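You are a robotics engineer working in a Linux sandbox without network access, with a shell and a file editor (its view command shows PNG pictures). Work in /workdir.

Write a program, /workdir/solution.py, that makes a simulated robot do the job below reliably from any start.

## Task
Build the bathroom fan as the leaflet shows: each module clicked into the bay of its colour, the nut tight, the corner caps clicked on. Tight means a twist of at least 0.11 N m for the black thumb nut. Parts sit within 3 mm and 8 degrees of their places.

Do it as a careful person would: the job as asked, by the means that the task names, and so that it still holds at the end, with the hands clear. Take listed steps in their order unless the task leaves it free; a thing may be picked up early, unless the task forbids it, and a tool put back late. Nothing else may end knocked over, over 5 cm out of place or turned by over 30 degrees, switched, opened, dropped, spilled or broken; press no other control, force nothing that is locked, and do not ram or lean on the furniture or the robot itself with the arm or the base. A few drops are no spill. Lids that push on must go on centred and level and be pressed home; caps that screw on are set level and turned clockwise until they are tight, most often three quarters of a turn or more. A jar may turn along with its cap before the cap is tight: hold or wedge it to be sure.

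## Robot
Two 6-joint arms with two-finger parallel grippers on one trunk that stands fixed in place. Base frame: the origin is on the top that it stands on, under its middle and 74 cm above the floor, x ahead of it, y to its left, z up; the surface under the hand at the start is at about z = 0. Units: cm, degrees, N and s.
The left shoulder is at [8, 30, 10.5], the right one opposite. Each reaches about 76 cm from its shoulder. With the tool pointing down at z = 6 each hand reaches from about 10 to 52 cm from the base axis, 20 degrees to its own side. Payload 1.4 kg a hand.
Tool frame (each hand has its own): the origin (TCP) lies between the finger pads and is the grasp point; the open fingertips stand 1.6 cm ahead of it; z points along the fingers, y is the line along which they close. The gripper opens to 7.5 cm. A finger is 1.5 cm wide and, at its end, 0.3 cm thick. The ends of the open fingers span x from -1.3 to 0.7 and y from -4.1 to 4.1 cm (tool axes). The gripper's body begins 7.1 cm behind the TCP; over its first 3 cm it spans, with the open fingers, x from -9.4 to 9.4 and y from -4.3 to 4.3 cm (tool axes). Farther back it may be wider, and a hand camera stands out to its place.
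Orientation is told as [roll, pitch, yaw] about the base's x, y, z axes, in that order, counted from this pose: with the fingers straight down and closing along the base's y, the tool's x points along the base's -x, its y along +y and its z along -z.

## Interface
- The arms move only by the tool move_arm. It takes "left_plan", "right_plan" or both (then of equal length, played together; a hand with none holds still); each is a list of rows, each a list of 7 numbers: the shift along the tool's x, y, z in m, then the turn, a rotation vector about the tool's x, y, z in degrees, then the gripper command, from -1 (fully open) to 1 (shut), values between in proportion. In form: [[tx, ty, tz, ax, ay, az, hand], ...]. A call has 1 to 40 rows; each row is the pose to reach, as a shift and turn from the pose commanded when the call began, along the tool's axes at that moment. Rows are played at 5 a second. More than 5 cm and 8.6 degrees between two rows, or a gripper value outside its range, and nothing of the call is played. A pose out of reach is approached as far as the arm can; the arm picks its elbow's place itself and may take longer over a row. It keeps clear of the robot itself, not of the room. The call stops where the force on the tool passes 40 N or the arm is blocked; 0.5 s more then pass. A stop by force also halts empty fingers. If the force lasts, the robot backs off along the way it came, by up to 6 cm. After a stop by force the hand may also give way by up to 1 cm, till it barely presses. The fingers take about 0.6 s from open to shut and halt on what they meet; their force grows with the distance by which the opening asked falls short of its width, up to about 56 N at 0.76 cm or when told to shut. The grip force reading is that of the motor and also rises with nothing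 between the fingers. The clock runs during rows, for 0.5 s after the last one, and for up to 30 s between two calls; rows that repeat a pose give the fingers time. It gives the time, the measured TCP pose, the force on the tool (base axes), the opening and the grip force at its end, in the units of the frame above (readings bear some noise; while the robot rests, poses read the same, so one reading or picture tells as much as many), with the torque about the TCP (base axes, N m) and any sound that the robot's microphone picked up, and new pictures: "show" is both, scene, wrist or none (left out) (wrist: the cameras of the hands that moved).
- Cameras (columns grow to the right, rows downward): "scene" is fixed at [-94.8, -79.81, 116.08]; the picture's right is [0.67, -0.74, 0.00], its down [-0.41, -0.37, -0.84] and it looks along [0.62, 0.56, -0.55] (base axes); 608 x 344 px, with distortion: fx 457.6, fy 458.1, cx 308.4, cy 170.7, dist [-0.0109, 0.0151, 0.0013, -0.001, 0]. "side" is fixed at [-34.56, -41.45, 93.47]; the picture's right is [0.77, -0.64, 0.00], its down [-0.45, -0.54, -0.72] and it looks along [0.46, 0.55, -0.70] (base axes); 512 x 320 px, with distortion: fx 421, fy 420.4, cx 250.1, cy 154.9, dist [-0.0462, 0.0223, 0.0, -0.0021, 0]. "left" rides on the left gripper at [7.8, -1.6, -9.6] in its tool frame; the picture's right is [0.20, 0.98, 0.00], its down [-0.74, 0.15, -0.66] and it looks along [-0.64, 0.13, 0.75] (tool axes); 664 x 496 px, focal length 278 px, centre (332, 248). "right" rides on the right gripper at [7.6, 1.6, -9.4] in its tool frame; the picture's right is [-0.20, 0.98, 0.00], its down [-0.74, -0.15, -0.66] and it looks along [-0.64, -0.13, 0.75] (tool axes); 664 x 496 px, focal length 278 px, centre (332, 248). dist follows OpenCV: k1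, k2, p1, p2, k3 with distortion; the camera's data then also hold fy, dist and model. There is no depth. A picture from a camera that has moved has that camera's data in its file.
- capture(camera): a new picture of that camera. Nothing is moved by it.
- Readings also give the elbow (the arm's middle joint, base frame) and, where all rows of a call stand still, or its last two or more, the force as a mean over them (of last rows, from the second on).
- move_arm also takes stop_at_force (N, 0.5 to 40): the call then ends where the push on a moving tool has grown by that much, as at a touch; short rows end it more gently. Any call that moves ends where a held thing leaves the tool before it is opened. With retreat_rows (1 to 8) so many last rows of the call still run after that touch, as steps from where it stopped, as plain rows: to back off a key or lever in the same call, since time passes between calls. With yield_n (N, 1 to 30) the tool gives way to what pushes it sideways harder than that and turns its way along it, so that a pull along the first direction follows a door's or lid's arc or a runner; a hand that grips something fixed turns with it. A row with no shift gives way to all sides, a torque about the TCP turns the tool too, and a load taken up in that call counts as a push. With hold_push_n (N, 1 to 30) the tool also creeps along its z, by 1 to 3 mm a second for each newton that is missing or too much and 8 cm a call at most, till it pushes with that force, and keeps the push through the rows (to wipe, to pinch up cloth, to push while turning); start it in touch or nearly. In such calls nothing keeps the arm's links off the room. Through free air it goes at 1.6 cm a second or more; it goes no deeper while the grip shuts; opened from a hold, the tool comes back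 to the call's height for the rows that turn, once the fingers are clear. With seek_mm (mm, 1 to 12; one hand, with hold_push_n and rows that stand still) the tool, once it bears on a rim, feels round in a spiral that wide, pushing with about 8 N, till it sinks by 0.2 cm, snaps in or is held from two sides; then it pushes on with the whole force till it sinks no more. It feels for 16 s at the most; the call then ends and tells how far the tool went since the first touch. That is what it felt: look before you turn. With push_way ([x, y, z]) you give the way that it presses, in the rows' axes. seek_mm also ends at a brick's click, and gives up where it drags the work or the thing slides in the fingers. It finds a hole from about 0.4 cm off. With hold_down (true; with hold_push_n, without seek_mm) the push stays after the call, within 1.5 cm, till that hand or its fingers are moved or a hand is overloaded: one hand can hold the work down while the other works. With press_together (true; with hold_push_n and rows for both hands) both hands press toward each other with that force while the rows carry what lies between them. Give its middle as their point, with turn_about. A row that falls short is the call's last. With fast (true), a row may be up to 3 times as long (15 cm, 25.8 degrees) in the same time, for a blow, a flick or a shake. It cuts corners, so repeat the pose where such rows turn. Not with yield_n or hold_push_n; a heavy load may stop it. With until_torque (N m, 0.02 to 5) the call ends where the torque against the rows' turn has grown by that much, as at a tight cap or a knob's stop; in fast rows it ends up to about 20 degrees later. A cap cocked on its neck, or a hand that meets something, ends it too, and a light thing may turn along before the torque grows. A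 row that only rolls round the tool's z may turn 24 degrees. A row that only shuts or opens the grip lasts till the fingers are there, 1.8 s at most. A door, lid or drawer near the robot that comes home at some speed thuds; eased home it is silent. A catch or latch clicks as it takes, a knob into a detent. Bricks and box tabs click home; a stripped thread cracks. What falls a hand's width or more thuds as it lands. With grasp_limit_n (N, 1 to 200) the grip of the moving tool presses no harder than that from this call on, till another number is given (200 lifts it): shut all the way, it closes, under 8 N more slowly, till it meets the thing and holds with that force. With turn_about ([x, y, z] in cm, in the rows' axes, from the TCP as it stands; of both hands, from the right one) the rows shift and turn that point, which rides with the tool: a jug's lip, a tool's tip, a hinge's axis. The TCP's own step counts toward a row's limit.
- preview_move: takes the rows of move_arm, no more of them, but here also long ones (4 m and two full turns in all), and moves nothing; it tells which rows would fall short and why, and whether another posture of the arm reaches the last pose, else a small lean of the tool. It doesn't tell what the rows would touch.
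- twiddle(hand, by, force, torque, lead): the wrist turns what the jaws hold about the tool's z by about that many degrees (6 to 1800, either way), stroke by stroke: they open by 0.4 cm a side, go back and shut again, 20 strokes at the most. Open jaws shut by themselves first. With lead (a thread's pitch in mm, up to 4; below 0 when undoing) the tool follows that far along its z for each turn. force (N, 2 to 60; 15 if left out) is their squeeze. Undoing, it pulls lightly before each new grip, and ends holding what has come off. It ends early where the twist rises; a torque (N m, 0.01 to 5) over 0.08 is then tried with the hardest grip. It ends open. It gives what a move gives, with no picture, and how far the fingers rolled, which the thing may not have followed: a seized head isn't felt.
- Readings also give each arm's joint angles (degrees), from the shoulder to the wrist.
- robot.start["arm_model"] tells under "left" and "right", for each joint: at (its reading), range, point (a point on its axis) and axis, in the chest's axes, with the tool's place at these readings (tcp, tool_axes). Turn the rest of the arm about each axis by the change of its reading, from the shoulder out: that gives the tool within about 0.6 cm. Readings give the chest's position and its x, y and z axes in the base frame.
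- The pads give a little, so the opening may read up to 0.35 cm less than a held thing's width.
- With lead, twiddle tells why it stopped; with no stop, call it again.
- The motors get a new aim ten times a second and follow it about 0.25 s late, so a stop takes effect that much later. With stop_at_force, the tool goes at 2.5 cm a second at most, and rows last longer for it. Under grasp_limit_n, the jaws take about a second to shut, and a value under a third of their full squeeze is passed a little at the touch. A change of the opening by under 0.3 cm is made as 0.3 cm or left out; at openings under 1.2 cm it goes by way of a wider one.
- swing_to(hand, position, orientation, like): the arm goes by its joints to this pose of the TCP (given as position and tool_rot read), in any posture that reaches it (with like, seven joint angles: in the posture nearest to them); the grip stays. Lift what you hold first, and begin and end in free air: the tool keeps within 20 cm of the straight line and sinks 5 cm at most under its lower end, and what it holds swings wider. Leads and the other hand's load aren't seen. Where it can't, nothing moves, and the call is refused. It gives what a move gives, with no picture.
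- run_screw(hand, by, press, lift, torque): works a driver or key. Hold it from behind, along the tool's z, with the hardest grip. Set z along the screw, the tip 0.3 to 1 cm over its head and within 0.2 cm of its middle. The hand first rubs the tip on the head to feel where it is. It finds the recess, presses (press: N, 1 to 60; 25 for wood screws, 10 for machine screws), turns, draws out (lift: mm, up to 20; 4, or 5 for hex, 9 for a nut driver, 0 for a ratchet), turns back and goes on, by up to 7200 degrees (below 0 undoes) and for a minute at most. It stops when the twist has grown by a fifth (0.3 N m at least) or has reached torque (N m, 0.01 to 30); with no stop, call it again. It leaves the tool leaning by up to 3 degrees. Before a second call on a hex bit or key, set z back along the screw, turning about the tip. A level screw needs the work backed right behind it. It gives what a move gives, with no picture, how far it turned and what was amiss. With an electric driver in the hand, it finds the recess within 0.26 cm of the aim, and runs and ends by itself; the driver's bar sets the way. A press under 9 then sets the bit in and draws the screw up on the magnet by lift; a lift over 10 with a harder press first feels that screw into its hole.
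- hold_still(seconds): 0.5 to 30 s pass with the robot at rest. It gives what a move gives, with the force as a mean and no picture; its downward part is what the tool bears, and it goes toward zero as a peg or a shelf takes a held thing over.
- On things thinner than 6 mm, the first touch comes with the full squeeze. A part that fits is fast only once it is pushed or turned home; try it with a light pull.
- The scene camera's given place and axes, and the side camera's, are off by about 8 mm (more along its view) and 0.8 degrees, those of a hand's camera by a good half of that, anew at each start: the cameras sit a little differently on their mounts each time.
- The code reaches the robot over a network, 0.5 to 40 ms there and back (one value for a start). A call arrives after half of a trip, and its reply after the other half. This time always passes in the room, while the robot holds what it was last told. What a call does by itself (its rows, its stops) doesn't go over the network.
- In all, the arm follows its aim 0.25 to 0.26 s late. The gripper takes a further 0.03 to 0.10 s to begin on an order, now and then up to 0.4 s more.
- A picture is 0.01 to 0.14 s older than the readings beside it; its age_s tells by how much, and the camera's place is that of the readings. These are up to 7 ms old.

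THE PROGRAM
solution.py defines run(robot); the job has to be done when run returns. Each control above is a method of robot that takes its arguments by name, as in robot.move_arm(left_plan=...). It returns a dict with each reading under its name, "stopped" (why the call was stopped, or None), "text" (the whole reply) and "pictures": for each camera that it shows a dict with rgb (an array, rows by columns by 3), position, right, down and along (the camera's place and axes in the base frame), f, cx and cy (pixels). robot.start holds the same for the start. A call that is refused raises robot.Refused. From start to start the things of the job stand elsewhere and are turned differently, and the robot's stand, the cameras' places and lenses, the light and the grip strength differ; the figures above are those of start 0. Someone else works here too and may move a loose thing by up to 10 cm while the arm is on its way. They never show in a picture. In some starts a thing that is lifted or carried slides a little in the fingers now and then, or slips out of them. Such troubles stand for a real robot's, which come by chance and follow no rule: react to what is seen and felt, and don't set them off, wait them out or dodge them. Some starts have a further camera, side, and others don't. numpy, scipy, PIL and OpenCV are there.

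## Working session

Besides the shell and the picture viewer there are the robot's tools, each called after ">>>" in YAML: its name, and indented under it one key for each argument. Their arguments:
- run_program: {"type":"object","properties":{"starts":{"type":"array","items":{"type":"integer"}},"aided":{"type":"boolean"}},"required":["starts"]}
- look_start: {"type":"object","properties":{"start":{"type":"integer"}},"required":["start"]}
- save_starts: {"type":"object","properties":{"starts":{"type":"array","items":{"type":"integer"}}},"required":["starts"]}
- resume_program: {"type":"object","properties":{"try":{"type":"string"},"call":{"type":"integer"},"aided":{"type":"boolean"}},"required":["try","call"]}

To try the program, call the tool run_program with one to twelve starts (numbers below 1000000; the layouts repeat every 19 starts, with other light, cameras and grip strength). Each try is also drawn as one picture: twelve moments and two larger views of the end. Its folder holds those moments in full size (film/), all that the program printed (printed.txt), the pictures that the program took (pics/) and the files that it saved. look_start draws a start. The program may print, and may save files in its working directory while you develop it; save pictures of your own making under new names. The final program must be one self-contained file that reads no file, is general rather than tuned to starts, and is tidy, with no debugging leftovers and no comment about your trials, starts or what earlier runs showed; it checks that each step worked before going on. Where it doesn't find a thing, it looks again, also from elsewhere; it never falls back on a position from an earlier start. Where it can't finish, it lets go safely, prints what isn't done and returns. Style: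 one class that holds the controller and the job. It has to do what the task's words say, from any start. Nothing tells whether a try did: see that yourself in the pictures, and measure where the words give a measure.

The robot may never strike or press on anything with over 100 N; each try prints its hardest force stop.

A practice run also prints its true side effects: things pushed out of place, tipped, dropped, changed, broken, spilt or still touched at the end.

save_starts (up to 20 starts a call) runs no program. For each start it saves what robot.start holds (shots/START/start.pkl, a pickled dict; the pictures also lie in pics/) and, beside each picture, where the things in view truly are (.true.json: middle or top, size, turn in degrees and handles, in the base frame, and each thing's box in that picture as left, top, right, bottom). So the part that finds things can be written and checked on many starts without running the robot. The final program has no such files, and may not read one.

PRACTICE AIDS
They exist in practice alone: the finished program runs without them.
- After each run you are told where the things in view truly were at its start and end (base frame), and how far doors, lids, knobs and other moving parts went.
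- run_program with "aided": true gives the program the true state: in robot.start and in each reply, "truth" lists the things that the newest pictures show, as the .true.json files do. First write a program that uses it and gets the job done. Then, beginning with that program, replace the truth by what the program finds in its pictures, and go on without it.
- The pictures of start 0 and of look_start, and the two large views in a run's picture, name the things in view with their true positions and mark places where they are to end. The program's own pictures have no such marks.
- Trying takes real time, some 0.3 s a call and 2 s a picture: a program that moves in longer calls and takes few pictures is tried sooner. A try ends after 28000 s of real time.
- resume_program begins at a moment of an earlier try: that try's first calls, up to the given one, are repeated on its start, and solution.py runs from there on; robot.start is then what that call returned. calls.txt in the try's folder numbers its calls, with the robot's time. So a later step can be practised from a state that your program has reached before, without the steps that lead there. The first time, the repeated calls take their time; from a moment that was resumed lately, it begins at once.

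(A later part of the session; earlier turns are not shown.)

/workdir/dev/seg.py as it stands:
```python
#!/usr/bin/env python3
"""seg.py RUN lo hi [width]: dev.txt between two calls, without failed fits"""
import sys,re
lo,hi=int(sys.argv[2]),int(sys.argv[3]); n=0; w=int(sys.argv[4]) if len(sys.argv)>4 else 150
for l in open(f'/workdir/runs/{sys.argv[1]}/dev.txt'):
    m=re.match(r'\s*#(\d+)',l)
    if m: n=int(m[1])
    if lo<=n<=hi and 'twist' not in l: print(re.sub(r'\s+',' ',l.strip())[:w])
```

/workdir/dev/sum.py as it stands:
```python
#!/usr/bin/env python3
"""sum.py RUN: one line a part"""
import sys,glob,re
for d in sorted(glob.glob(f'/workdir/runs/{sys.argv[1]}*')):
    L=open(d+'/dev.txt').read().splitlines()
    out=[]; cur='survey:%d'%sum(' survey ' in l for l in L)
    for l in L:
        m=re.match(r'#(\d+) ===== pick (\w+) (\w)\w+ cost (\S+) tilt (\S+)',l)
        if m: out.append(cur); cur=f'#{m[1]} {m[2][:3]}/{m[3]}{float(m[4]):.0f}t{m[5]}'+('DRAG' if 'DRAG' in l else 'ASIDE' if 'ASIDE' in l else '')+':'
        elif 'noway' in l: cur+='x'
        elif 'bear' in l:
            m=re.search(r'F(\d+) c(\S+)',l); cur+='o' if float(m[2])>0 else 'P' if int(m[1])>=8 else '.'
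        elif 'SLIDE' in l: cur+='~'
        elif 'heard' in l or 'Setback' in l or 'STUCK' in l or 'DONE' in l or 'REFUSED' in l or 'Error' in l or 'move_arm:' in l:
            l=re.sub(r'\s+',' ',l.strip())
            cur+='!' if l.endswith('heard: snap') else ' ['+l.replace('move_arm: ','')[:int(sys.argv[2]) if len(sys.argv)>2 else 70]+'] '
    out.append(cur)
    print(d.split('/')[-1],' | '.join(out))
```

```bash
cd /workdir && cat src/f_job.py
```

```text
    # ------------------------------------------------------------------ choosing grasps

    @staticmethod
    def grasps(kind):
        """The tool's poses in a part's own frame from which it can be gripped, their tilts and its widths."""
        shape = KINDS[kind]
        yaw, tilt = grid(np.arange(0, 360, 15 if shape.radius else 90), np.arange(-30, 41, 5))
        height = shape.nip + 0.55 * np.cos(np.radians(tilt)) + 0.65 * np.abs(np.sin(np.radians(tilt)))
        poses = shift(z=height) @ turn("z", yaw) @ turn("y", -tilt) @ FINGERS_DOWN @ shift(z=-1.0)
        return poses, tilt, 2 * shape.radius + 2 * np.abs(poses[:, :2, 1]) @ shape.half

    def awkwardness(self, arm, poses, width, heights, part):
        """What it costs to work at these poses and so far above them; infinite where it can't be done."""
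        postures = self.posture_for(arm, poses)
        leeway = np.min([self.leeway(arm, self.posture_for(arm, shift(z=z) @ poses)) for z in (0, *heights)], 0)
        cost = np.full(len(poses), np.inf)
        for opening in np.unique(width):
            ok = (leeway > 2.5) & (width == opening)
            if ok.any():
                room = self.clearance(arm, postures[ok], opening, [part])
                own = np.minimum(room.own, self.elbow_room(arm, self.posture_for(arm, shift(z=max(heights)) @ poses[ok]), opening))
                cost[ok] = (np.maximum(9 - leeway[ok], 0) * 0.6 + np.abs(postures[ok, 5]) / 90
                            + np.maximum(0.5 - room.fingers, 0) * 12 + np.maximum(1.5 - room.body, 0) * 5
                            + np.maximum(1.3 - own, 0) * 10 + np.clip(2 - room.wary, 0, 12) * 0.7
                            + np.maximum(np.array([[0.4], [0.7]]) - [room.body, own], 0).sum(0) * 20
                            + np.where(np.min([room.fingers, room.body, own], 0) < -0.2, np.inf, 0))
        return cost

    def holds(self, arm, part):
        """The ways in which an arm can pick a part up, the best first."""
        grasps, tilts, widths = self.grasps(part.kind)
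        poses = part.pose @ grasps
        costs = self.awkwardness(arm, poses, widths + 1.4, [1.5], part) + np.abs(tilts) / 6 + 0.5 * (widths - widths.min())
        sight_lines = part.pose[:3, 3] + ((poses @ arm.mount)[:, None, :3, 3] - part.pose[:3, 3]) * np.linspace(0.1, 0.9, 9)[:, None]
        costs += 3 * (self.block_distance(self.obstacles([part]), sight_lines).min(1) < 0)
        for pose in part.tried:
            costs += 3 * ((poses[:, :3, :3] * pose[:3, :3]).sum((1, 2)) > 2.9)
        return [Record(arm=arm, grasp=grasps[k], width=widths[k], opening=widths[k] + 1.6, goal=None, step=None, cost=costs[k])
                for k in np.argsort(costs) if np.isfinite(costs[k])]

    def carries(self, holds, part):
        """The ways in which these holds of one arm let it put a part in, the best first."""
        shape, ways = KINDS[part.kind], []
        grasps, widths = np.array([hold.grasp for hold in holds]), np.array([hold.width for hold in holds])
        for seat in self.housing.pose @ part.seat @ turn("z", np.arange(shape.folds) * 360 / shape.folds) if holds else []:
            costs = self.awkwardness(holds[0].arm, seat @ grasps, widths + 0.8, [shape.entry - shape.seat + 0.6], part)
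            ways += [Record(**dict(vars(hold), goal=seat, cost=hold.cost + cost)) for hold, cost in zip(holds, costs) if np.isfinite(cost)]
        return sorted(ways, key=lambda way: way.cost)

    @staticmethod
    def on_tip(poses):
        """The tool turned as in these poses, with the lowest corner of the shut fingers at the origin."""
        turned = shift(*np.moveaxis(-poses[..., :3, 3], -1, 0)) @ poses
        return turned @ shift(np.clip(8 * poses[..., 2, 0], -0.5, 0.5), 0, -1.55)

    def way_out(self, part):
        """The shift along the table that takes a cramped part to where it is gripped best; None if there is none."""
        steps = arc([0, 0, 0], 1.0, 24)[:, None, :3] * np.arange(0, 10.1, 0.5)[:, None]
        outline = carried(part.pose, block_corners(BLOCKS[part.kind][0]))[::2] + [0, 0, 0.1]
        room = self.block_distance(self.obstacles([part]), steps[..., None, :] + outline).min(2)
        free = np.cumprod((room > min(0.8, room[0, 0] - 0.1)) & (self.on_chart(self.margins[0], steps + part.pose[:3, 3]) > -3), 1) > 0
        best, place = Record(cost=np.inf, step=None), part.pose
        for step in steps[:, 8::4][free[:, 8::4]]:
            part.pose = shift(*step) @ place
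            cost = min((way.cost for way in self.holds(self.fitters(part)[0], part)), default=np.inf) + np.linalg.norm(step) / 4
            best = min(best, Record(cost=cost, step=step), key=lambda option: option.cost)
        part.pose = place
        return best.step

    def drags(self, part):
        """The ways in which the shut fingers, pressed on a low part's top, can draw it out of a cramped place."""
        step, ways = self.way_out(part) if KINDS[part.kind].top < 3 else None, []
        if step is None:
            return ways
        yaw, tilt, lean = grid(np.arange(0, 360, 10), np.arange(-40, 51, 5), span(30, 5))
        poses = (shift(*part.pose[:3, 3] - 0.3 * step / np.linalg.norm(step) + [0, 0, KINDS[part.kind].top])
                 @ self.on_tip(turn("z", yaw) @ turn("x", lean) @ turn("y", -tilt) @ FINGERS_DOWN))
        for arm in self.arms:
            costs = np.hypot(tilt, lean) / 12
            for share in (0, 0.25, 0.5, 1):
                ok = np.isfinite(costs)
                costs[ok] += self.awkwardness(arm, shift(*share * step) @ poses[ok], np.zeros(ok.sum()), [1.5], part) / (1 + 3 * share)
            ways += [Record(arm=arm, grasp=np.linalg.solve(part.pose, poses[k]), opening=0, step=step, cost=costs[k])
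                     for k in np.argsort(costs)[:20] if np.isfinite(costs[k])]
        return ways

    def fitters(self, part):
        """The arms that reach a part's seat, the handier one first."""
        seat = (self.housing.pose @ part.seat)[:3, 3]
        return [arm for k, arm in enumerate(self.arms_near(seat)) if k == 0 or np.linalg.norm(seat[:2] - arm.base[:2, 3]) < 54]

    def ways(self, part):
        """The ways to put a part in, to put it aside to a better place or to drag it there, the best first."""
        def in_order(ways):
            return sorted(ways, key=lambda way: way.cost + 3 * (way.arm is not self.worker))

        ways = []
        for arm in self.arms:
            holds = self.holds(arm, part)
            if any(arm is fitter for fitter in self.fitters(part)):
                ways += self.carries(holds, part)[:8]
            ways += [Record(**dict(vars(hold), cost=hold.cost + 10 + 10 * part.moves)) for hold in holds[:5]]
        yield from in_order(way for way in ways if way.cost < 22)
        yield from in_order(self.drags(part))
        yield from in_order(way for way in ways if way.cost >= 22)

    def above(self, arm, pose, height):
        """The pose raised by so much, and tilted forward if the arm can't get there otherwise."""
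        raised = shift(z=height) @ pose
        sideways = turn("z", self.bearing(arm, pose[:3, 3]))[:3, 1]
        for tilt in range(0, 60, 2):
            result = twisted(raised, np.r_[0, 0, 0, -tilt * sideways])
            if self.leeway(arm, self.posture_for(arm, result)) > 2.5:
                return result
        raise self.Setback("a pose is out of reach")

    # ------------------------------------------------------------------ picking up

    def sight_load(self, view, doubt):
        """Fits the held part's shape; "doubt" tells along and about the tool's axes how far it may have moved."""
        axes = np.kron(np.eye(2), view.tool[:3, :3]) * doubt
        return self.match(view, view.load.part, view.tool @ view.load.pose, axes @ axes.T) or Record(quality=0, count=0)

    def read_lettering(self, view):
        """Edge samples on the held part's lettering, which tell it from any background."""
        shape, pose = KINDS[view.load.part.kind], view.tool @ view.load.pose
        points = np.stack(grid(*[span(max(half - 0.2, 0), 0.06) for half in shape.half], [shape.top]), 1)
        points = points[self.unhidden(view.camera[:3, 3], carried(pose, points), self.screens(view, view.load.part), 0.2)]
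        if len(points) < 2:
            return view.load.lettering
        shade = self.sample(view.image, self.pixels(view, carried(pose, points + 0.04 * np.r_[np.eye(2, 3), -np.eye(2, 3)][:, None]))).sum(2)
        angle = np.arctan2(shade[0] - shade[2], shade[3] - shade[1])
        edges = np.c_[points, np.cos(angle), np.sin(angle), 0 * angle, 1 + 0 * angle]
        offsets, contrast = self.edge_offsets(view, *self.projected(view, edges, pose), edges[:, 6], 1.5)
        edges = edges[(np.abs(offsets) < 0.3) & (contrast > max(0.5 * contrast.max(), 25))]
        return edges[::1 + len(edges) // 50]

    def follow_part(self, arm, reply, part, slack):
        """Measures the part anew in a reply's picture, and tells whether it is seen there."""
        fit = self.sight_part(self.view_of(arm, reply), part, slack)
        if fit:
            self.place_part(part, fit)
        return fit is not None

    def approach(self, part, way):
        """Brings the hand over a part and measures the part from there; gives False if the arm can't get there."""
        arm, place, pose = way.arm, part.pose, part.pose @ way.grasp
        self.engage(arm)
        if abs(arm.width - way.opening) > 0.3:
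            self.set_opening(arm, way.opening)
        hover = self.above(arm, pose, self.headroom(part))
        reply = self.travel(arm, self.posture_for(arm, hover), then=[self.posture_for(arm, pose)], look=True)
        if reply is None:
            return False
        if not any(self.follow_part(arm, reply, part, slack + self.vagueness(arm)) for slack in (0.4, 1.2)):
            self.lose(part, part.pose)
            part.tried.append(pose)
            raise self.Setback(f"the {part.kind} part isn't where it was")
        if np.linalg.norm((part.pose - place)[:2, 3]) > 1.5:
            raise self.Setback(f"the {part.kind} part has moved")
        part.tried.append(pose)
        self.glide(arm, self.above(arm, part.pose @ way.grasp, 2.5))
        return True

    def pick(self, part, way):
        """Picks up the part that the hand hovers over."""
        arm = way.arm
        self.glide(arm, shift(z=1.2) @ part.pose @ way.grasp)
        for _ in range(3):
            self.follow_part(arm, self.glide(arm, part.pose @ way.grasp, rocks=8, look=True), part, 0.3)
            miss = np.linalg.solve(part.pose @ way.grasp, self.tool(arm))[:3, 3]
            if (np.abs(miss) < [0.15, 0.25, 0.15]).all():
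                break
        held = np.linalg.solve(self.tool(arm), part.pose)
        held[:3, 3] -= [0, (held @ [0, 0, KINDS[part.kind].nip + 0.5, 1])[1], 0]
        self.grip(arm, Record(part=part, pose=held, width=way.width - 0.1, lettering=np.zeros((0, 7))))
        view = self.watch_load(arm, self.glide(arm, self.above(arm, self.tool(arm), 3.0), look=True),
                               [0.06, 0.08, 0.06, 0.7, 0.7, 2.5])
        arm.load.lettering = self.read_lettering(view)

    def grip(self, arm, load):
        """Shuts the fingers on a part, and opens them again if they meet anything else."""
        self.set_opening(arm, 0)
        if abs(arm.width - load.width) > 0.3:
            self.set_opening(arm, max(arm.width, load.width) + 1.4)
            self.lose(load.part, load.part.pose)
            raise self.Setback(f"the fingers didn't get hold of the {load.part.kind} part")
        arm.load, load.part.pose = load, None

    def watch_load(self, arm, reply, doubt=(0.03, 0.01, 0.03, 0.1, 0.3, 0.4)):
        """Makes sure that the part is in the fingers, follows it if it has slid there, and gives the view."""
        load, view = arm.load, self.view_of(arm, reply)
        if abs(arm.width - load.width) > 0.35:
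            raise self.Setback(f"the {load.part.kind} part isn't held as it should be")
        pitch = 3.0 if load.part.kind in ("motor", "grille") or len(load.lettering) else 0.8
        spin = 6.0 if KINDS[load.part.kind].radius else 1.0
        near, far = self.sight_load(view, doubt), self.sight_load(view, [0.25, 0.06, 0.3, 0.8, pitch, spin])
        fit = far if far.quality > 0.7 and far.count > near.count + 4 else near
        if fit.quality > 0.55:
            load.pose = np.linalg.solve(view.tool, fit.pose)
        return view

    def carry(self, arm, goal, height):
        """Brings the held part to so far above a pose; gives False if the arm can't get there."""
        at_goal = goal @ np.linalg.inv(arm.load.pose)
        reply = self.travel(arm, self.posture_for(arm, self.above(arm, at_goal, height)), look=True)
        if reply is not None:
            self.watch_load(arm, reply)
        return reply is not None

    def release(self, arm):
        """Opens the fingers while they still bear lightly on the held part, and lifts the hand off it."""
        load = arm.load
        self.push(arm, self.tool(arm), 2, rocks=0)
        load.part.pose, arm.load = self.tool(arm) @ load.pose, None
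        self.set_opening(arm, load.width + 1.0)
        self.glide(arm, self.above(arm, self.tool(arm), self.headroom(load.part)))

    def free_spots(self, part, arms):
        """Places on the table with room for a part, those that these arms reach best first."""
        points = np.dstack([CHART, 0 * self.table])[::3, ::3].reshape(-1, 3)
        size = np.hypot(*np.vstack([block_corners(block) for block in BLOCKS[part.kind]])[:, :2].T).max()
        room = np.minimum(self.on_chart(self.margins[0], points), self.block_distance(self.obstacles([part]), points)) - size
        cost = np.maximum(6 - room, 0) * 2 + sum((np.linalg.norm(points - arm.base[:3, 3], axis=1) - 29) ** 2 / 20 for arm in arms)
        return [shift(*points[k]) for k in np.argsort(cost) if room[k] > 1.5]

    def put_aside(self, arm):
        """Sets the held part down on a free spot from which it is easily fetched."""
        load = arm.load
        spots = self.free_spots(load.part, [arm, self.fitters(load.part)[0]])[:80:2]
        poses = (np.reshape(spots, (-1, 1, 4, 4)) @ turn("z", np.arange(0, 360, 20))).reshape(-1, 4, 4)
        costs = self.awkwardness(arm, poses @ np.linalg.inv(load.pose), np.full(len(poses), load.width + 1), [2.5], load.part)
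        for k in np.argsort(costs + np.arange(len(poses)) / 100)[:30:3]:
            if np.isfinite(costs[k]) and self.carry(arm, poses[k], 2.5):
                self.glide(arm, shift(z=0.4) @ poses[k] @ np.linalg.inv(load.pose))
                self.bear(arm, poses[k], -0.1, 4)
                self.release(arm)
                load.part.moves += 1
                return
        raise self.Stuck(f"there is no room to set the {load.part.kind} part down")

    def drag(self, part, way):
        """Draws the part that the hand hovers over along the table."""
        arm = way.arm
        self.follow_part(arm, self.glide(arm, shift(z=1.2) @ part.pose @ way.grasp, rocks=8, look=True), part, 0.3)
        touch = part.pose @ way.grasp
        self.glide(arm, shift(z=0.4) @ touch, rocks=6)
        self.push(arm, touch, 4)
        touch[2, 3] = self.tool(arm)[2, 3]
        for share in np.linspace(0, 1, 7)[1:]:
            self.push(arm, shift(*share * way.step) @ touch, 4, rocks=0)
        self.glide(arm, self.above(arm, self.tool(arm), 4.0))
        self.lose(part, shift(*way.step) @ part.pose)

    def fetch(self, part):
        """Picks a part up so that it can be put in, and gives the way; None if something else had to be done first."""
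        for way in self.ways(part):
            if not way.arm.known:
                return self.learn_arm(way.arm)
            if self.approach(part, way):
                if way.step is not None:
                    return self.drag(part, way)
                self.pick(part, way)
                return self.put_aside(way.arm) if way.goal is None else way
        raise self.Stuck(f"no arm can get the {part.kind} part to its place")

    @staticmethod
    def headroom(part):
        """How far the fingers have to rise from a part to be clear of it."""
        return max(4.0, max(block[-1] for block in BLOCKS[part.kind]) - KINDS[part.kind].nip + 0.6)

    # ------------------------------------------------------------------ putting in

    def push(self, arm, pose, force, rocks=6, circle=0.0, swivel=0.0, stride=0.35, look=False):
        """Bears straight down with about that force on what stops the tool at that pose.

        Meanwhile the tool rocks for so many rows, goes round in widening circles and swivels.
        """
        posture = self.posture_for(arm, pose)
        if self.leeway(arm, posture) < -3:
            raise self.Setback("a pose is out of reach")
        point = (pose @ arm.load.pose)[:3, 3] if arm.load else pose[:3, 3] + 1.5 * pose[:3, 2]
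        jacobian = self.jacobian(arm, posture, point)
        forces = force + min(force, FRICTION) * (STIFFNESS > 20)
        goal = posture + arm.trim - np.degrees(np.degrees(jacobian[2]) / 100 * forces / STIFFNESS)
        quiver, inverse = 0.6 * self.quiver(arm, posture, point), np.linalg.pinv(jacobian, rcond=1e-4)
        rows = [row + quiver * (-1) ** k * bool(rocks) for k, row in enumerate(self.in_rows(arm, [arm.command, goal], stride))]
        for k in range(rocks):
            radius, angle = circle * min(1, 0.3 + 1.2 * k / rocks), 2 * np.pi * k / 11
            twist = [radius * np.cos(angle), radius * np.sin(angle), 0, 0, 0, swivel * np.sin(k)]
            rows.append(goal + (quiver * (-1) ** k + inverse @ twist) * min(1, (rocks - k) / 6))
        return self.play(arm, self.within_limits(arm, np.array(rows + [goal])), look)

    def bear(self, arm, goal, height, force, **motion):
        """Pushes the held part down on what stops it so high over its goal, and tells how high it is then."""
        if self.push(arm, goal @ shift(z=height) @ np.linalg.inv(arm.load.pose), force, **motion)["halted"]:
            raise self.Setback("the hand was stopped")
        return np.linalg.solve(goal, self.tool(arm) @ arm.load.pose)[2, 3]

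    def aim(self, view, seat):
        """A seat's pose as this view shows it, judged by the housing or by the grille on it."""
        mark = next((part for part in self.parts if part.kind == "grille" and part.fitted), self.housing)
        doubt = self.doubt_about(view, self.housing, mark.pose) + np.diag([0.1, 0.1, 0.03, 0.2, 0.2, 0.6]) ** 2
        fit = self.match(view, mark, mark.pose, doubt)
        return (fit.pose if fit and fit.quality > 0.5 else mark.pose) @ np.linalg.solve(mark.seat, seat)

    def line_up(self, arm, seat, height):
        """Holds the part so high over its seat, and gives the seat's pose as it is seen from there."""
        target = self.housing.pose @ seat
        for attempt in range(5):
            lift = height + (1.0 if attempt == 0 else 0)
            reply = self.glide(arm, target @ shift(z=lift) @ np.linalg.inv(arm.load.pose), rocks=10, look=True)
            target = self.aim(self.watch_load(arm, reply), seat)
            miss = np.linalg.solve(target, self.tool(arm) @ arm.load.pose)
            if attempt and np.hypot(*miss[:2, 3]) < 0.09:
                break
        return target

    def feel_rim(self, arm, target, rim):
        """Touches the rim beside an opening, and so learns what a picture can't tell: how far off the part hangs."""
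        load, beside = arm.load, target @ shift(0.5, 0.5)
        self.glide(arm, beside @ shift(z=rim + 0.5) @ np.linalg.inv(load.pose), rocks=6)
        error = rim - 0.05 - self.bear(arm, beside, rim - 0.35, 2)
        ray = load.pose[:3, 3] - arm.mount[:3, 3]
        load.pose = shift(*ray * np.clip(error, -0.5, 0.5) / (ray @ load.pose[:3, 2])) @ load.pose
        self.glide(arm, shift(z=0.8) @ self.tool(arm))

    def work_in(self, arm, target, swivel):
        """Lowers the held part on its opening and stirs it till it sinks in; tells how high it is left."""
        shape = KINDS[arm.load.part.kind]
        rim = shape.entry - shape.seat
        sunk = rim - min(0.55, 0.6 * rim)
        height = self.bear(arm, target, rim - 0.35, 2)
        for circle in (0.25, 0.5):
            if height > sunk:
                height = self.bear(arm, target, rim - 0.2, 3.5, rocks=34, circle=circle, swivel=swivel * (0.5 + 2 * circle))
        last = rim - 0.3
        while last > height > 0.1:
            last, height = height - 0.1, self.bear(arm, target, max(height - 0.7, 0), 3.5, rocks=8, swivel=swivel / 3)
        return height

    def press_top(self, arm, part, target, grasp):
        """Presses on the middle of a part with the lowest edge of the shut fingers till it clicks."""
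        self.set_opening(arm, 0)
        on_top = shift(*target[:3, 3] + [0, 0, KINDS[part.kind].top + 0.1]) @ self.on_tip(grasp)
        self.glide(arm, shift(z=1.5) @ on_top)
        self.glide(arm, shift(z=0.4) @ on_top, rocks=10)
        for force in (4, 12, 19, 26, 33):
            if not self.clicked:
                self.push(arm, on_top, force)
        self.glide(arm, self.above(arm, on_top, 3.0))

    def put_in(self, arm, part):
        """Takes the held part to its seat, works it in, presses it home and lets go of it."""
        shape = KINDS[part.kind]
        rim = shape.entry - shape.seat
        if not self.carry(arm, self.housing.pose @ part.seat, rim + 3):
            raise self.Setback("no clear way leads to the housing")
        if rim < 0.8:
            self.feel_rim(arm, self.housing.pose @ part.seat, rim)
        for attempt in range(3):
            target = self.line_up(arm, part.seat, rim + 0.35)
            if self.work_in(arm, target, shape.swivel * (1 + attempt / 2)) < 0.6 * rim or self.clicked:
                if shape.clicks or self.bear(arm, target, 0, 8) < min(0.4, 0.4 * rim):
                    break
        else:
            raise self.Setback(f"the {part.kind} part doesn't go in")
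        grasp = self.tool(arm)
        for force in (9, 14, 19, 24):
            if shape.clicks and not self.clicked:
                self.push(arm, target @ np.linalg.inv(arm.load.pose), force, rocks=8)
        self.release(arm)
        part.fitted, part.pose = True, self.housing.pose @ part.seat
        for _ in range(3):
            if shape.clicks and not self.clicked:
                self.press_top(arm, part, target, grasp)
        if shape.clicks and not self.clicked:
            raise self.Stuck(f"the {part.kind} part doesn't click")

    # ------------------------------------------------------------------ the nut

    def stroke(self, arm, nut):
        """The longest run of the tool's poses, clockwise, in which the arm can grip the nut and turn it."""
        poses, tilts, widths = self.grasps("nut")
        costs = self.awkwardness(arm, nut.pose @ shift(z=-0.3) @ poses, widths + 1.0, [0.6], nut)
        runs = []
        for tilt in np.unique(tilts):
            ring, fine = np.tile(poses[tilts == tilt], (2, 1, 1))[::-1], np.tile(costs[tilts == tilt] < 5, 2)[::-1]
            for first in range(len(ring) // 2):
                count = int(np.cumprod(fine[first:first + 14]).sum())
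                runs.append((count - abs(tilt) / 4, ring[first:first + count]))
        return max(runs, key=lambda run: run[0] * (len(run[1]) > 2))[1]

    def tighten(self, arm, nut):
        """Turns the nut down stroke by stroke, till the twist has grown by enough."""
        stroke, twists, turned = self.stroke(arm, nut), [], 0
        if len(stroke) < 3:
            raise self.Stuck("the hand has no room to turn the nut")
        width, needed = 2 * KINDS["nut"].radius, (KINDS["nut"].seat - NUT_HOME) / NUT_PITCH * 360
        if not self.travel(arm, self.posture_for(arm, self.above(arm, nut.pose @ stroke[0], 2.5))):
            raise self.Setback("no clear way leads to the nut")
        while turned < 1.6 * needed:
            reply = self.glide(arm, nut.pose @ stroke[0], rocks=8, look=True)
            place = self.aim(self.view_of(arm, reply), nut.seat)
            self.glide(arm, place @ stroke[0], rocks=6)
            self.set_opening(arm, 0)
            if abs(arm.width - width + 0.1) > 0.35:
                raise self.Stuck("the nut is no longer on the shaft")
            for angle in np.arange(10, 15 * len(stroke) - 14, 10):
                turned += 10
                nut.seat[2, 3] = max(nut.seat[2, 3] - NUT_PITCH / 36, NUT_HOME)
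                reply = self.push(arm, place @ turn("z", -angle) @ stroke[0], 3, rocks=0, stride=2.0)
                twists.append(reply[arm.name + "_ft_torque"][2])
                self.note("twist", turned, twists[-1])
                tight = len(twists) > 10 and np.mean(twists[-2:]) > np.median(twists) + NUT_TORQUE
                if tight:
                    break
            self.push(arm, self.tool(arm), 0, rocks=0)
            self.set_opening(arm, width + 1.0)
            nut.pose = self.housing.pose @ nut.seat
            if tight:
                self.glide(arm, self.above(arm, self.tool(arm), 4.0))
                return
            back = [place @ turn("z", -step) @ stroke[0] for step in np.arange(angle, 0, -10)]
            self.play(arm, self.in_rows(arm, [arm.command, *self.posture_for(arm, np.array(back))]))
        raise self.Stuck("the nut doesn't get tight")

    # ------------------------------------------------------------------ the job

    def recover(self, arm):
        """Brings a hand up into free air, and puts aside what it still holds."""
        load = arm.load
        if load and arm.width < load.width - 0.6:
            self.lose(load.part, self.tool(arm))
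            arm.load = None
        if self.clearance(arm, arm.posture[None], arm.width, load=arm.load).all[0] < 2:
            self.glide(arm, self.above(arm, self.tool(arm), 4.0))
        if arm.load:
            load.width = arm.width
            self.put_aside(arm)
            self.lose(load.part, load.part.pose)

    def fit(self, part):
        """Finds a part, fetches it and puts it in, beginning anew after a setback."""
        self.clicked = False
        for attempt in range(12):
            try:
                if self.clicked and self.worker.load:
                    self.release(self.worker)
                if self.clicked:
                    part.fitted, part.pose = True, self.housing.pose @ part.seat
                if attempt:
                    self.recover(self.worker)
                if not part.fitted:
                    self.insist_on(part)
                    way = self.fetch(part)
                    if way is None:
                        continue
                    part.seat = upright(np.linalg.solve(self.housing.pose, way.goal))
                    self.put_in(way.arm, part)
                if part.kind == "nut":
                    self.tighten(self.worker, part)
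                if self.clicked or not KINDS[part.kind].clicks:
                    return
            except self.Setback as setback:
                print("Setback:", setback)
        raise self.Stuck(f"the {part.kind} part couldn't be put in")

    def get_bearings(self):
        """Charts the table, finds the housing and the parts, and learns the arms' errors."""
        pictures = self.robot.start["pictures"]
        views = [self.fixed_view(pictures[name]) for name in ("scene", "side") if name in pictures]
        for view in views + [self.view_of(arm, self.robot.start) for arm in self.arms]:
            self.chart(view)
        for arm in self.arms:
            self.realign(arm, self.robot.start)
            self.tuck(arm)
        for name in ("scene", "side"):
            if name in pictures:
                views.append(self.fixed_view(self.robot.capture(camera=name)["pictures"][name]))
                self.chart(views[-1])
        self.find_housing(views)
        self.learn_arm(self.worker)
        self.locate(self.parts, 40)

    def build(self):
        self.get_bearings()
        for part in self.parts:
            self.fit(part)
        self.tuck(self.worker)
```

>>> run_program:
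  starts: [36,21,34,12,13,14,16,18]
  aided: true

```text
start 36: the program ran to its end; ended at 1348 s after 684 calls; force stops 0; side effects: none; picture: runs/034_start36/film.png
truly, at the start (base frame, cm): fan motor middle [13.7, 46.5, 3.6], turned -21.0 degrees; grey impeller middle [20.7, 66.9, 1.2], turned 53.0 degrees; fan grille middle [27.0, 48.5, 1.9], turned -89.0 degrees; green timer module middle [19.7, -12.7, 0.9], turned -13.0 degrees; orange terminal block middle [15.5, 4.8, 0.9], turned 5.0 degrees; black capacitor middle [11.6, 23.3, 0.9], turned 16.0 degrees; blue damp sensor middle [41.7, 24.6, 0.9], turned 9.0 degrees; black thumb nut middle [25.1, -12.7, 0.7], turned 14.0 degrees; grey corner cap middle [31.2, -10.6, 0.7], turned -51.0 degrees; grey corner cap middle [41.6, 34.5, 0.7], turned -1.0 degrees; grey corner cap middle [42.2, 20.5, 0.7], turned -157.0 degrees; grey corner cap middle [24.7, 5.5, 0.7], turned -63.0 degrees; fan carton middle [52.0, -27.0, 8.5], turned -99.0 degrees; fan housing middle [26.5, 25.0, 5.9], turned -90.0 degrees; leaflet middle [58.8, 29.6, 13.3], turned -100.0 degrees
truly, at the end (base frame, cm): fan motor middle [26.5, 25.0, 5.4], turned -92.0 degrees; grey impeller middle [26.5, 25.0, 6.7], turned -42.0 degrees; fan grille middle [26.6, 24.9, 9.5], turned 180.0 degrees; green timer module middle [32.7, 25.0, 8.3], turned -90.0 degrees; orange terminal block middle [20.4, 25.0, 8.3], turned 89.0 degrees; black capacitor middle [26.6, 31.2, 8.3], turned 90.0 degrees; blue damp sensor middle [26.5, 18.9, 8.3], turned -90.0 degrees; grey corner cap middle [19.9, 18.4, 10.5], turned -20.0 degrees; grey corner cap middle [33.2, 31.6, 10.5], turned -90.0 degrees; grey corner cap middle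 [20.0, 31.6, 10.5], turned -37.0 degrees; grey corner cap middle [33.1, 18.4, 10.5], turned -33.0 degrees; fan carton middle [52.0, -27.0, 8.5], turned -99.0 degrees; fan housing middle [26.5, 25.0, 5.9], turned -90.0 degrees
DONE t=1348

start 21: the program ran to its end; ended at 1363 s after 674 calls; force stops 0; side effects: none; picture: runs/034_start21/film.png
truly, at the start (base frame, cm): fan motor middle [15.8, 53.5, 3.6], turned -52.0 degrees; grey impeller middle [31.3, 62.2, 1.2], turned 151.0 degrees; fan grille middle [31.7, 46.1, 1.9], turned -92.0 degrees; green timer module middle [12.1, 13.5, 0.9], turned -39.0 degrees; orange terminal block middle [22.6, -14.6, 0.9], turned 123.0 degrees; black capacitor middle [28.3, 8.7, 0.9], turned 29.0 degrees; blue damp sensor middle [37.8, -8.2, 0.9], turned -156.0 degrees; black thumb nut middle [20.9, 0.3, 0.7], turned 5.0 degrees; grey corner cap middle [41.8, 23.7, 0.7], turned 30.0 degrees; grey corner cap middle [33.7, 13.4, 0.7], turned -75.0 degrees; grey corner cap middle [12.3, 26.0, 0.7], turned -25.0 degrees; grey corner cap middle [37.7, 11.3, 0.7], turned -82.0 degrees; fan carton middle [52.0, -27.0, 8.5], turned -99.0 degrees; fan housing middle [26.5, 25.0, 5.9], turned -90.0 degrees; leaflet middle [56.8, 24.8, 13.3], turned -87.0 degrees
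truly, at the end (base frame, cm): fan motor middle [26.6, 24.9, 5.4], turned -92.0 degrees; grey impeller middle [26.6, 24.8, 6.7], turned 118.0 degrees; fan grille middle [26.5, 24.9, 9.5], turned -180.0 degrees; green timer module middle [32.7, 24.9, 8.3], turned -90.0 degrees; orange terminal block middle [20.4, 24.9, 8.3], turned 90.0 degrees; black capacitor middle [26.5, 31.1, 8.3], turned 89.0 degrees; blue damp sensor middle [26.5, 18.8, 8.3], turned -90.0 degrees; grey corner cap middle [19.9, 31.5, 10.5], turned 119.0 degrees; grey corner cap middle [33.1, 18.3, 10.5], turned 45.0 degrees; grey corner cap middle [33.1, 31.5, 10.5], turned -175.0 degrees; grey corner cap middle [19.9, 18.3, 10.5], turned -22.0 degrees; fan carton middle [52.0, -27.0, 8.5], turned -99.0 degrees; fan housing middle [26.5, 24.9, 5.9], turned -90.0 degrees
DONE t=1363

start 34: the program ran to its end; ended at 1267 s after 660 calls; force stops 0; side effects: none; picture: runs/034_start34/film.png
truly, at the start (base frame, cm): fan motor middle [16.0, 47.2, 3.6], turned 169.0 degrees; grey impeller middle [24.6, 67.5, 1.2], turned 178.0 degrees; fan grille middle [33.9, 47.7, 1.9], turned -64.0 degrees; green timer module middle [29.6, -4.4, 0.9], turned -41.0 degrees; orange terminal block middle [45.1, -6.4, 0.9], turned -93.0 degrees; black capacitor middle [9.4, 18.0, 0.9], turned -149.0 degrees; blue damp sensor middle [32.7, 10.5, 0.9], turned -165.0 degrees; black thumb nut middle [22.9, -2.2, 0.7], turned -72.0 degrees; grey corner cap middle [15.9, 24.5, 0.7], turned 177.0 degrees; grey corner cap middle [31.5, 6.4, 0.7], turned -10.0 degrees; grey corner cap middle [24.2, 11.1, 0.7], turned 27.0 degrees; grey corner cap middle [22.6, 1.9, 0.7], turned -155.0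 degrees; fan carton middle [52.0, -27.0, 8.5], turned -99.0 degrees; fan housing middle [26.5, 25.0, 5.9], turned -90.0 degrees; leaflet middle [58.8, 23.3, 13.3], turned -93.0 degrees
truly, at the end (base frame, cm): fan motor middle [26.5, 24.9, 5.4], turned 88.0 degrees; grey impeller middle [26.5, 24.8, 6.7], turned 86.0 degrees; fan grille middle [26.5, 25.0, 9.5], turned -90.0 degrees; green timer module middle [32.6, 24.9, 8.3], turned -91.0 degrees; orange terminal block middle [20.4, 25.0, 8.3], turned -89.0 degrees; blue damp sensor middle [26.5, 18.8, 8.3], turned -91.0 degrees; black thumb nut middle [26.5, 24.9, 8.6], turned -43.0 degrees; grey corner cap middle [33.1, 31.5, 10.5], turned -154.0 degrees; grey corner cap middle [19.9, 18.4, 10.5], turned -4.0 degrees; grey corner cap middle [33.1, 18.3, 10.5], turned 29.0 degrees; grey corner cap middle [19.9, 31.6, 10.5], turned -93.0 degrees; fan carton middle [52.0, -27.0, 8.5], turned -99.0 degrees; fan housing middle [26.5, 25.0, 5.9], turned -90.0 degrees
DONE t=1267

start 12: the program ran to its end; ended at 1200 s after 615 calls; force stops 0; side effects: none; picture: runs/034_start12/film.png
truly, at the start (base frame, cm): fan motor middle [2.7, 43.3, 3.6], turned 60.0 degrees; grey impeller middle [21.3, 65.5, 1.2], turned -146.0 degrees; fan grille middle [33.5, 47.1, 1.9], turned -91.0 degrees; green timer module middle [27.9, 3.3, 0.9], turned -4.0 degrees; orange terminal block middle [29.6, -2.6, 0.9], turned -132.0 degrees; black capacitor middle [40.7, 28.9, 0.9], turned 172.0 degrees; blue damp sensor middle [28.9, 7.8, 0.9], turned -152.0 degrees; black thumb nut middle [40.3, 22.5, 0.7], turned 67.0 degrees; grey corner cap middle [36.6, 11.5, 0.7], turned 163.0 degrees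; grey corner cap middle [39.3, 4.9, 0.7], turned -27.0 degrees; grey corner cap middle [21.1, -3.3, 0.7], turned 113.0 degrees; grey corner cap middle [35.7, -2.0, 0.7], turned 62.0 degrees; fan carton middle [52.2, -26.7, 8.5], turned -99.0 degrees; fan housing middle [26.5, 25.0, 5.9], turned -90.0 degrees; leaflet middle [57.4, 26.8, 13.3], turned -85.0 degrees
truly, at the end (base frame, cm): fan motor middle [26.5, 24.9, 5.4], turned -92.0 degrees; grey impeller middle [26.6, 24.9, 6.7], turned 144.0 degrees; fan grille middle [26.6, 25.0, 9.5], turned -180.0 degrees; green timer module middle [32.7, 25.0, 8.3], turned -91.0 degrees; orange terminal block middle [20.4, 24.9, 8.3], turned -90.0 degrees; blue damp sensor middle [26.5, 18.8, 8.3], turned -90.0 degrees; grey corner cap middle [33.1, 18.4, 10.5], turned 165.0 degrees; grey corner cap middle [33.1, 31.6, 10.5], turned -27.0 degrees; grey corner cap middle [19.9, 18.3, 10.5], turned 63.0 degrees; fan carton middle [52.2, -26.7, 8.5], turned -99.0 degrees; fan housing middle [26.5, 25.0, 5.9], turned -90.0 degrees
DONE t=1200

start 13: the program ran to its end; ended at 1421 s after 704 calls; force stops 0; side effects: none; picture: runs/034_start13/film.png
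truly, at the start (base frame, cm): fan motor middle [17.6, 46.6, 3.6], turned 41.0 degrees; grey impeller middle [30.9, 64.9, 1.2], turned 89.0 degrees; fan grille middle [34.6, 47.9, 1.9], turned 81.0 degrees; green timer module middle [17.4, -9.5, 0.9], turned 92.0 degrees; orange terminal block middle [23.4, 10.9, 0.9], turned 4.0 degrees; black capacitor middle [40.2, 23.4, 0.9], turned 162.0 degrees; blue damp sensor middle [35.9, 7.5, 0.9], turned -141.0 degrees; black thumb nut middle [7.3, 13.7, 0.7], turned -77.0 degrees; grey corner cap middle [28.9, 10.9, 0.7], turned 83.0 degrees; grey corner cap middle [39.0, -16.4, 0.7], turned 92.0 degrees; grey corner cap middle [11.7, -2.9, 0.7], turned 74.0 degrees; grey corner cap middle [21.6, 5.9, 0.7], turned 178.0 degrees; fan carton middle [52.1, -26.9, 8.5], turned -99.0 degrees; fan housing middle [26.5, 25.0, 5.9], turned -90.0 degrees; leaflet middle [61.8, 12.9, 13.3], turned -90.0 degrees
truly, at the end (base frame, cm): fan motor middle [26.4, 24.9, 5.4], turned -92.0 degrees; grey impeller middle [26.4, 25.0, 6.7], turned -6.0 degrees; fan grille middle [26.5, 24.9, 9.5], turned 0.0 degrees; green timer module middle [32.6, 25.0, 8.3], turned 90.0 degrees; orange terminal block middle [20.3, 25.0, 8.3], turned -90.0 degrees; black capacitor middle [26.4, 31.1, 8.3], turned 89.0 degrees; blue damp sensor middle [26.4, 18.8, 8.3], turned -89.0 degrees; black thumb nut middle [26.4, 24.9, 8.6], turned -45.0 degrees; grey corner cap middle [33.0, 31.6, 10.5], turned 111.0 degrees; grey corner cap middle [19.8, 31.6, 10.5], turned 124.0 degrees; grey corner cap middle [19.8, 18.4, 10.5], turned 107.0 degrees; grey corner cap middle [33.0, 18.4, 10.5], turned -153.0 degrees; fan carton middle [52.1, -26.9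, 8.5], turned -99.0 degrees; fan housing middle [26.4, 25.0, 5.9], turned -90.0 degrees
DONE t=1421

start 14: the program ran to its end; ended at 1157 s after 608 calls; force stops 0; side effects: none; picture: runs/034_start14/film.png
truly, at the start (base frame, cm): fan motor middle [21.6, 63.4, 3.6], turned 178.0 degrees; grey impeller middle [13.0, 53.6, 1.2], turned 34.0 degrees; fan grille middle [36.7, 49.9, 1.9], turned 93.0 degrees; green timer module middle [45.3, 19.7, 0.9], turned -141.0 degrees; orange terminal block middle [31.0, 11.7, 0.9], turned 110.0 degrees; black capacitor middle [25.6, 4.0, 0.9], turned -108.0 degrees; blue damp sensor middle [23.4, -2.5, 0.9], turned 18.0 degrees; black thumb nut middle [43.7, 7.7, 0.7], turned 65.0 degrees; grey corner cap middle [13.9, 19.0, 0.7], turned -51.0 degrees; grey corner cap middle [31.6, -0.1, 0.7], turned 129.0 degrees; grey corner cap middle [38.6, 6.5, 0.7], turned -16.0 degrees; grey corner cap middle [41.4, 26.8, 0.7], turned -154.0 degrees; fan carton middle [52.0, -27.0, 8.5], turned -99.0 degrees; fan housing middle [26.5, 25.0, 5.9], turned -90.0 degrees; leaflet middle [60.9, 25.0, 13.3], turned -90.0 degrees
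truly, at the end (base frame, cm): fan motor middle [26.5, 25.0, 5.4], turned 88.0 degrees; grey impeller middle [26.5, 25.1, 6.7], turned -62.0 degrees; fan grille middle [26.6, 24.9, 9.5], turned 90.0 degrees; green timer module middle [32.6, 25.0, 8.3], turned -90.0 degrees; blue damp sensor middle [26.5, 18.8, 8.3], turned 90.0 degrees; grey corner cap middle [19.9, 18.4, 10.5], turned -82.0 degrees; grey corner cap middle [33.1, 31.6, 10.5], turned -171.0 degrees; grey corner cap middle [33.1, 18.4, 10.5], turned -18.0 degrees; fan carton middle [52.0, -27.0, 8.5], turned -99.0 degrees; fan housing middle [26.5, 25.0, 5.9], turned -90.0 degrees
DONE t=1157

start 16: the program ran to its end; ended at 1164 s after 613 calls; force stops 0; side effects: none; picture: runs/034_start16/film.png
truly, at the start (base frame, cm): fan motor middle [43.4, 24.6, 3.6], turned -70.0 degrees; grey impeller middle [19.7, 51.3, 1.2], turned 151.0 degrees; fan grille middle [40.8, 46.6, 1.9], turned 90.0 degrees; green timer module middle [47.3, 10.3, 0.9], turned 117.0 degrees; orange terminal block middle [18.7, 1.1, 0.9], turned 176.0 degrees; blue damp sensor middle [28.4, 6.5, 0.9], turned 129.0 degrees; black thumb nut middle [13.0, 12.6, 0.7], turned 141.0 degrees; grey corner cap middle [15.9, -10.5, 0.7], turned -89.0 degrees; grey corner cap middle [23.0, 8.6, 0.7], turned 46.0 degrees; grey corner cap middle [39.8, 17.4, 0.7], turned 90.0 degrees; grey corner cap middle [48.0, 4.0, 0.7], turned 42.0 degrees; fan carton middle [52.0, -27.0, 8.5], turned -99.0 degrees; fan housing middle [26.5, 25.0, 5.9], turned -90.0 degrees; leaflet middle [62.6, 18.6, 13.3], turned -89.0 degrees
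truly, at the end (base frame, cm): fan motor middle [26.5, 25.0, 5.4], turned -92.0 degrees; grey impeller middle [26.4, 24.9, 6.7], turned 90.0 degrees; fan grille middle [26.5, 25.1, 9.5], turned 90.0 degrees; orange terminal block middle [20.3, 25.0, 8.3], turned -90.0 degrees; black capacitor middle [26.5, 31.2, 8.3], turned -89.0 degrees; blue damp sensor middle [26.5, 18.9, 8.3], turned 89.0 degrees; grey corner cap middle [19.9, 31.6, 10.5], turned 1.0 degrees; grey corner cap middle [19.9, 18.4, 10.5], turned 46.0 degrees; grey corner cap middle [33.1, 31.7, 10.5], turned -91.0 degrees; grey corner cap middle [33.1, 18.5, 10.5], turned 41.0 degrees; fan carton middle [52.0, -27.0, 8.5], turned -99.0 degrees; fan housing middle [26.5, 25.0, 5.9], turned -90.0 degrees
DONE t=1164

start 18: the program ran to its end; ended at 945 s after 484 calls; force stops 0; side effects: xfan cell is still touched; picture: runs/034_start18/film.png
truly, at the start (base frame, cm): fan motor middle [42.4, 32.3, 3.6], turned -78.0 degrees; grey impeller middle [13.3, 55.6, 1.2], turned -105.0 degrees; fan grille middle [40.4, 51.6, 1.9], turned -47.0 degrees; green timer module middle [33.2, -4.6, 0.9], turned -33.0 degrees; orange terminal block middle [28.1, 0.7, 0.9], turned -152.0 degrees; black capacitor middle [11.5, -1.0, 0.9], turned -51.0 degrees; blue damp sensor middle [16.7, -6.1, 0.9], turned 45.0 degrees; black thumb nut middle [41.7, 23.4, 0.7], turned -131.0 degrees; grey corner cap middle [36.8, 13.4, 0.7], turned -169.0 degrees; grey corner cap middle [30.5, 9.6, 0.7], turned 116.0 degrees; grey corner cap middle [26.4, 5.1, 0.7], turned 39.0 degrees; grey corner cap middle [38.6, -10.8, 0.7], turned 176.0 degrees; fan carton middle [52.0, -27.0, 8.5],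 turned -99.0 degrees; fan housing middle [26.5, 25.0, 5.9], turned -90.0 degrees; leaflet middle [57.9, 15.4, 13.3], turned -94.0 degrees
truly, at the end (base frame, cm): fan motor middle [26.5, 25.1, 5.4], turned -93.0 degrees; grey impeller middle [26.6, 25.0, 6.7], turned 163.0 degrees; fan grille middle [40.4, 51.6, 1.9], turned -47.0 degrees; green timer module middle [33.2, -4.6, 0.9], turned -33.0 degrees; orange terminal block middle [28.1, 0.7, 0.9], turned -152.0 degrees; black capacitor middle [26.5, 30.8, 8.7], turned -90.0 degrees; blue damp sensor middle [26.5, 18.8, 8.3], turned 89.0 degrees; black thumb nut middle [26.5, 25.1, 8.6], turned -94.0 degrees; grey corner cap middle [36.8, 13.4, 0.7], turned -169.0 degrees; grey corner cap middle [30.5, 9.6, 0.7], turned 116.0 degrees; grey corner cap middle [26.4, 5.1, 0.7], turned 39.0 degrees; grey corner cap middle [38.6, -10.8, 0.7], turned 176.0 degrees; fan housing middle [26.5, 25.0, 5.9], turned -90.0 degrees; fan carton middle [52.0, -27.0, 8.5], turned -99.0 degrees; leaflet middle [57.9, 15.4, 13.3], turned -94.0 degrees
Refused: row 12 steps farther than a row can; nothing moved
```

```bash
cd /workdir && python3 dev/sum.py 034 400; python3 dev/seg.py runs/034_start18 440 484 220 | tail -120
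```

```text
034_start12 survey:16 | #44 mot/l3t10:.o.P | #64 imp/l0t0:....P | #84 nut/l3t0:.~.P | #411 blu/l0t0:..o.PP!P | #435 bla/l4t0:..o.P!P | #459 ora/l1t0:..oo.P!P | #485 gre/l1t0:..oPP!P | #509 gri/l0t0:.o.P | #532 cap/l4t0:.o.!P | #552 cap/l3t0:..!P | #572 cap/l3t0:.o.!P | #592 cap/l3t0:..!P [DONE t=1200] 
034_start13 survey:45 | #123 mot/l3t10:.o.P | #144 imp/l0t0:....P | #166 nut/l0t0:..ooP | #494 blu/l0t0:..o.PP!P | #519 bla/l1t0:...P!P | #541 ora/l6t10: [Setback: the orange part has moved]  | #544 ora/l1t0:.~..P!P | #567 gre/l1t0:..o.P!P | #593 gri/l0t0:.o.P | #613 cap/l10t25: [Setback: a pose is out of reach]  | #617 cap/l11t30:.o.!P | #637 cap/l3t0:.o.!P | #657 cap/l3t5: [Setback: the cap part has moved]  | #660 cap/l3t5:...!P | #678 cap/l5t15: [Setback: the cap part has moved]  | #681 cap/l3t0:.o.!P [DONE t=1421] 
034_start14 survey:13 | #33 mot/l2t10: [Setback: the motor part isn't where it was]  | #41 mot/l2t10:.o.P | #63 imp/l0t0:.o...P | #85 nut/l0t0:..P | #411 blu/l0t0:...PP!P | #435 bla/l0t0:..o.P!P | #458 ora/l2t5:..o.P!P | #482 gre/l6t0:...PP!P | #506 gri/l0t0:..P | #525 cap/l6t0:.o.!P | #547 cap/l6t10:...!P | #567 cap/l3t0:..!P | #586 cap/l3t0:.o.!P [DONE t=1157] 
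034_start16 survey:17 | #43 mot/l4t15:.o.P | #64 imp/l0t0:....P | #84 nut/l0t0: [Setback: the nut part isn't where it was]  | #90 nut/l0t0:..P | #417 blu/l1t0:..PP!P | #440 bla/l2t5:...P!P | #461 ora/l1t0:...P!P | #484 gre/l6t10:..P!P | #507 gri/l1t5:.oo.P | #530 cap/l4t5:..!P | #551 cap/l3t5:..!P | #571 cap/l8t25:..!P | #592 cap/l5t10:.o!P [DONE t=1164] Traceback (most recent call last):
  File "/workdir/dev/sum.py", line 12, in <module>
    m=re.search(r'F(\d+) c(\S+)',l); cur+='o' if float(m[2])>0 else 'P' if int(m[1])>=8 else '.'
                                                       ~^^^
TypeError: 'NoneType' object is not subscriptable
Traceback (most recent call last):
  File "/workdir/dev/seg.py", line 5, in <module>
    for l in open(f'/workdir/runs/{sys.argv[1]}/dev.txt'):
             ~~~~^^^^^^^^^^^^^^^^^^^^^^^^^^^^^^^^^^^^^^^^
FileNotFoundError: [Errno 2] No such file or directory: '/workdir/runs/runs/034_start18/dev.txt'
```

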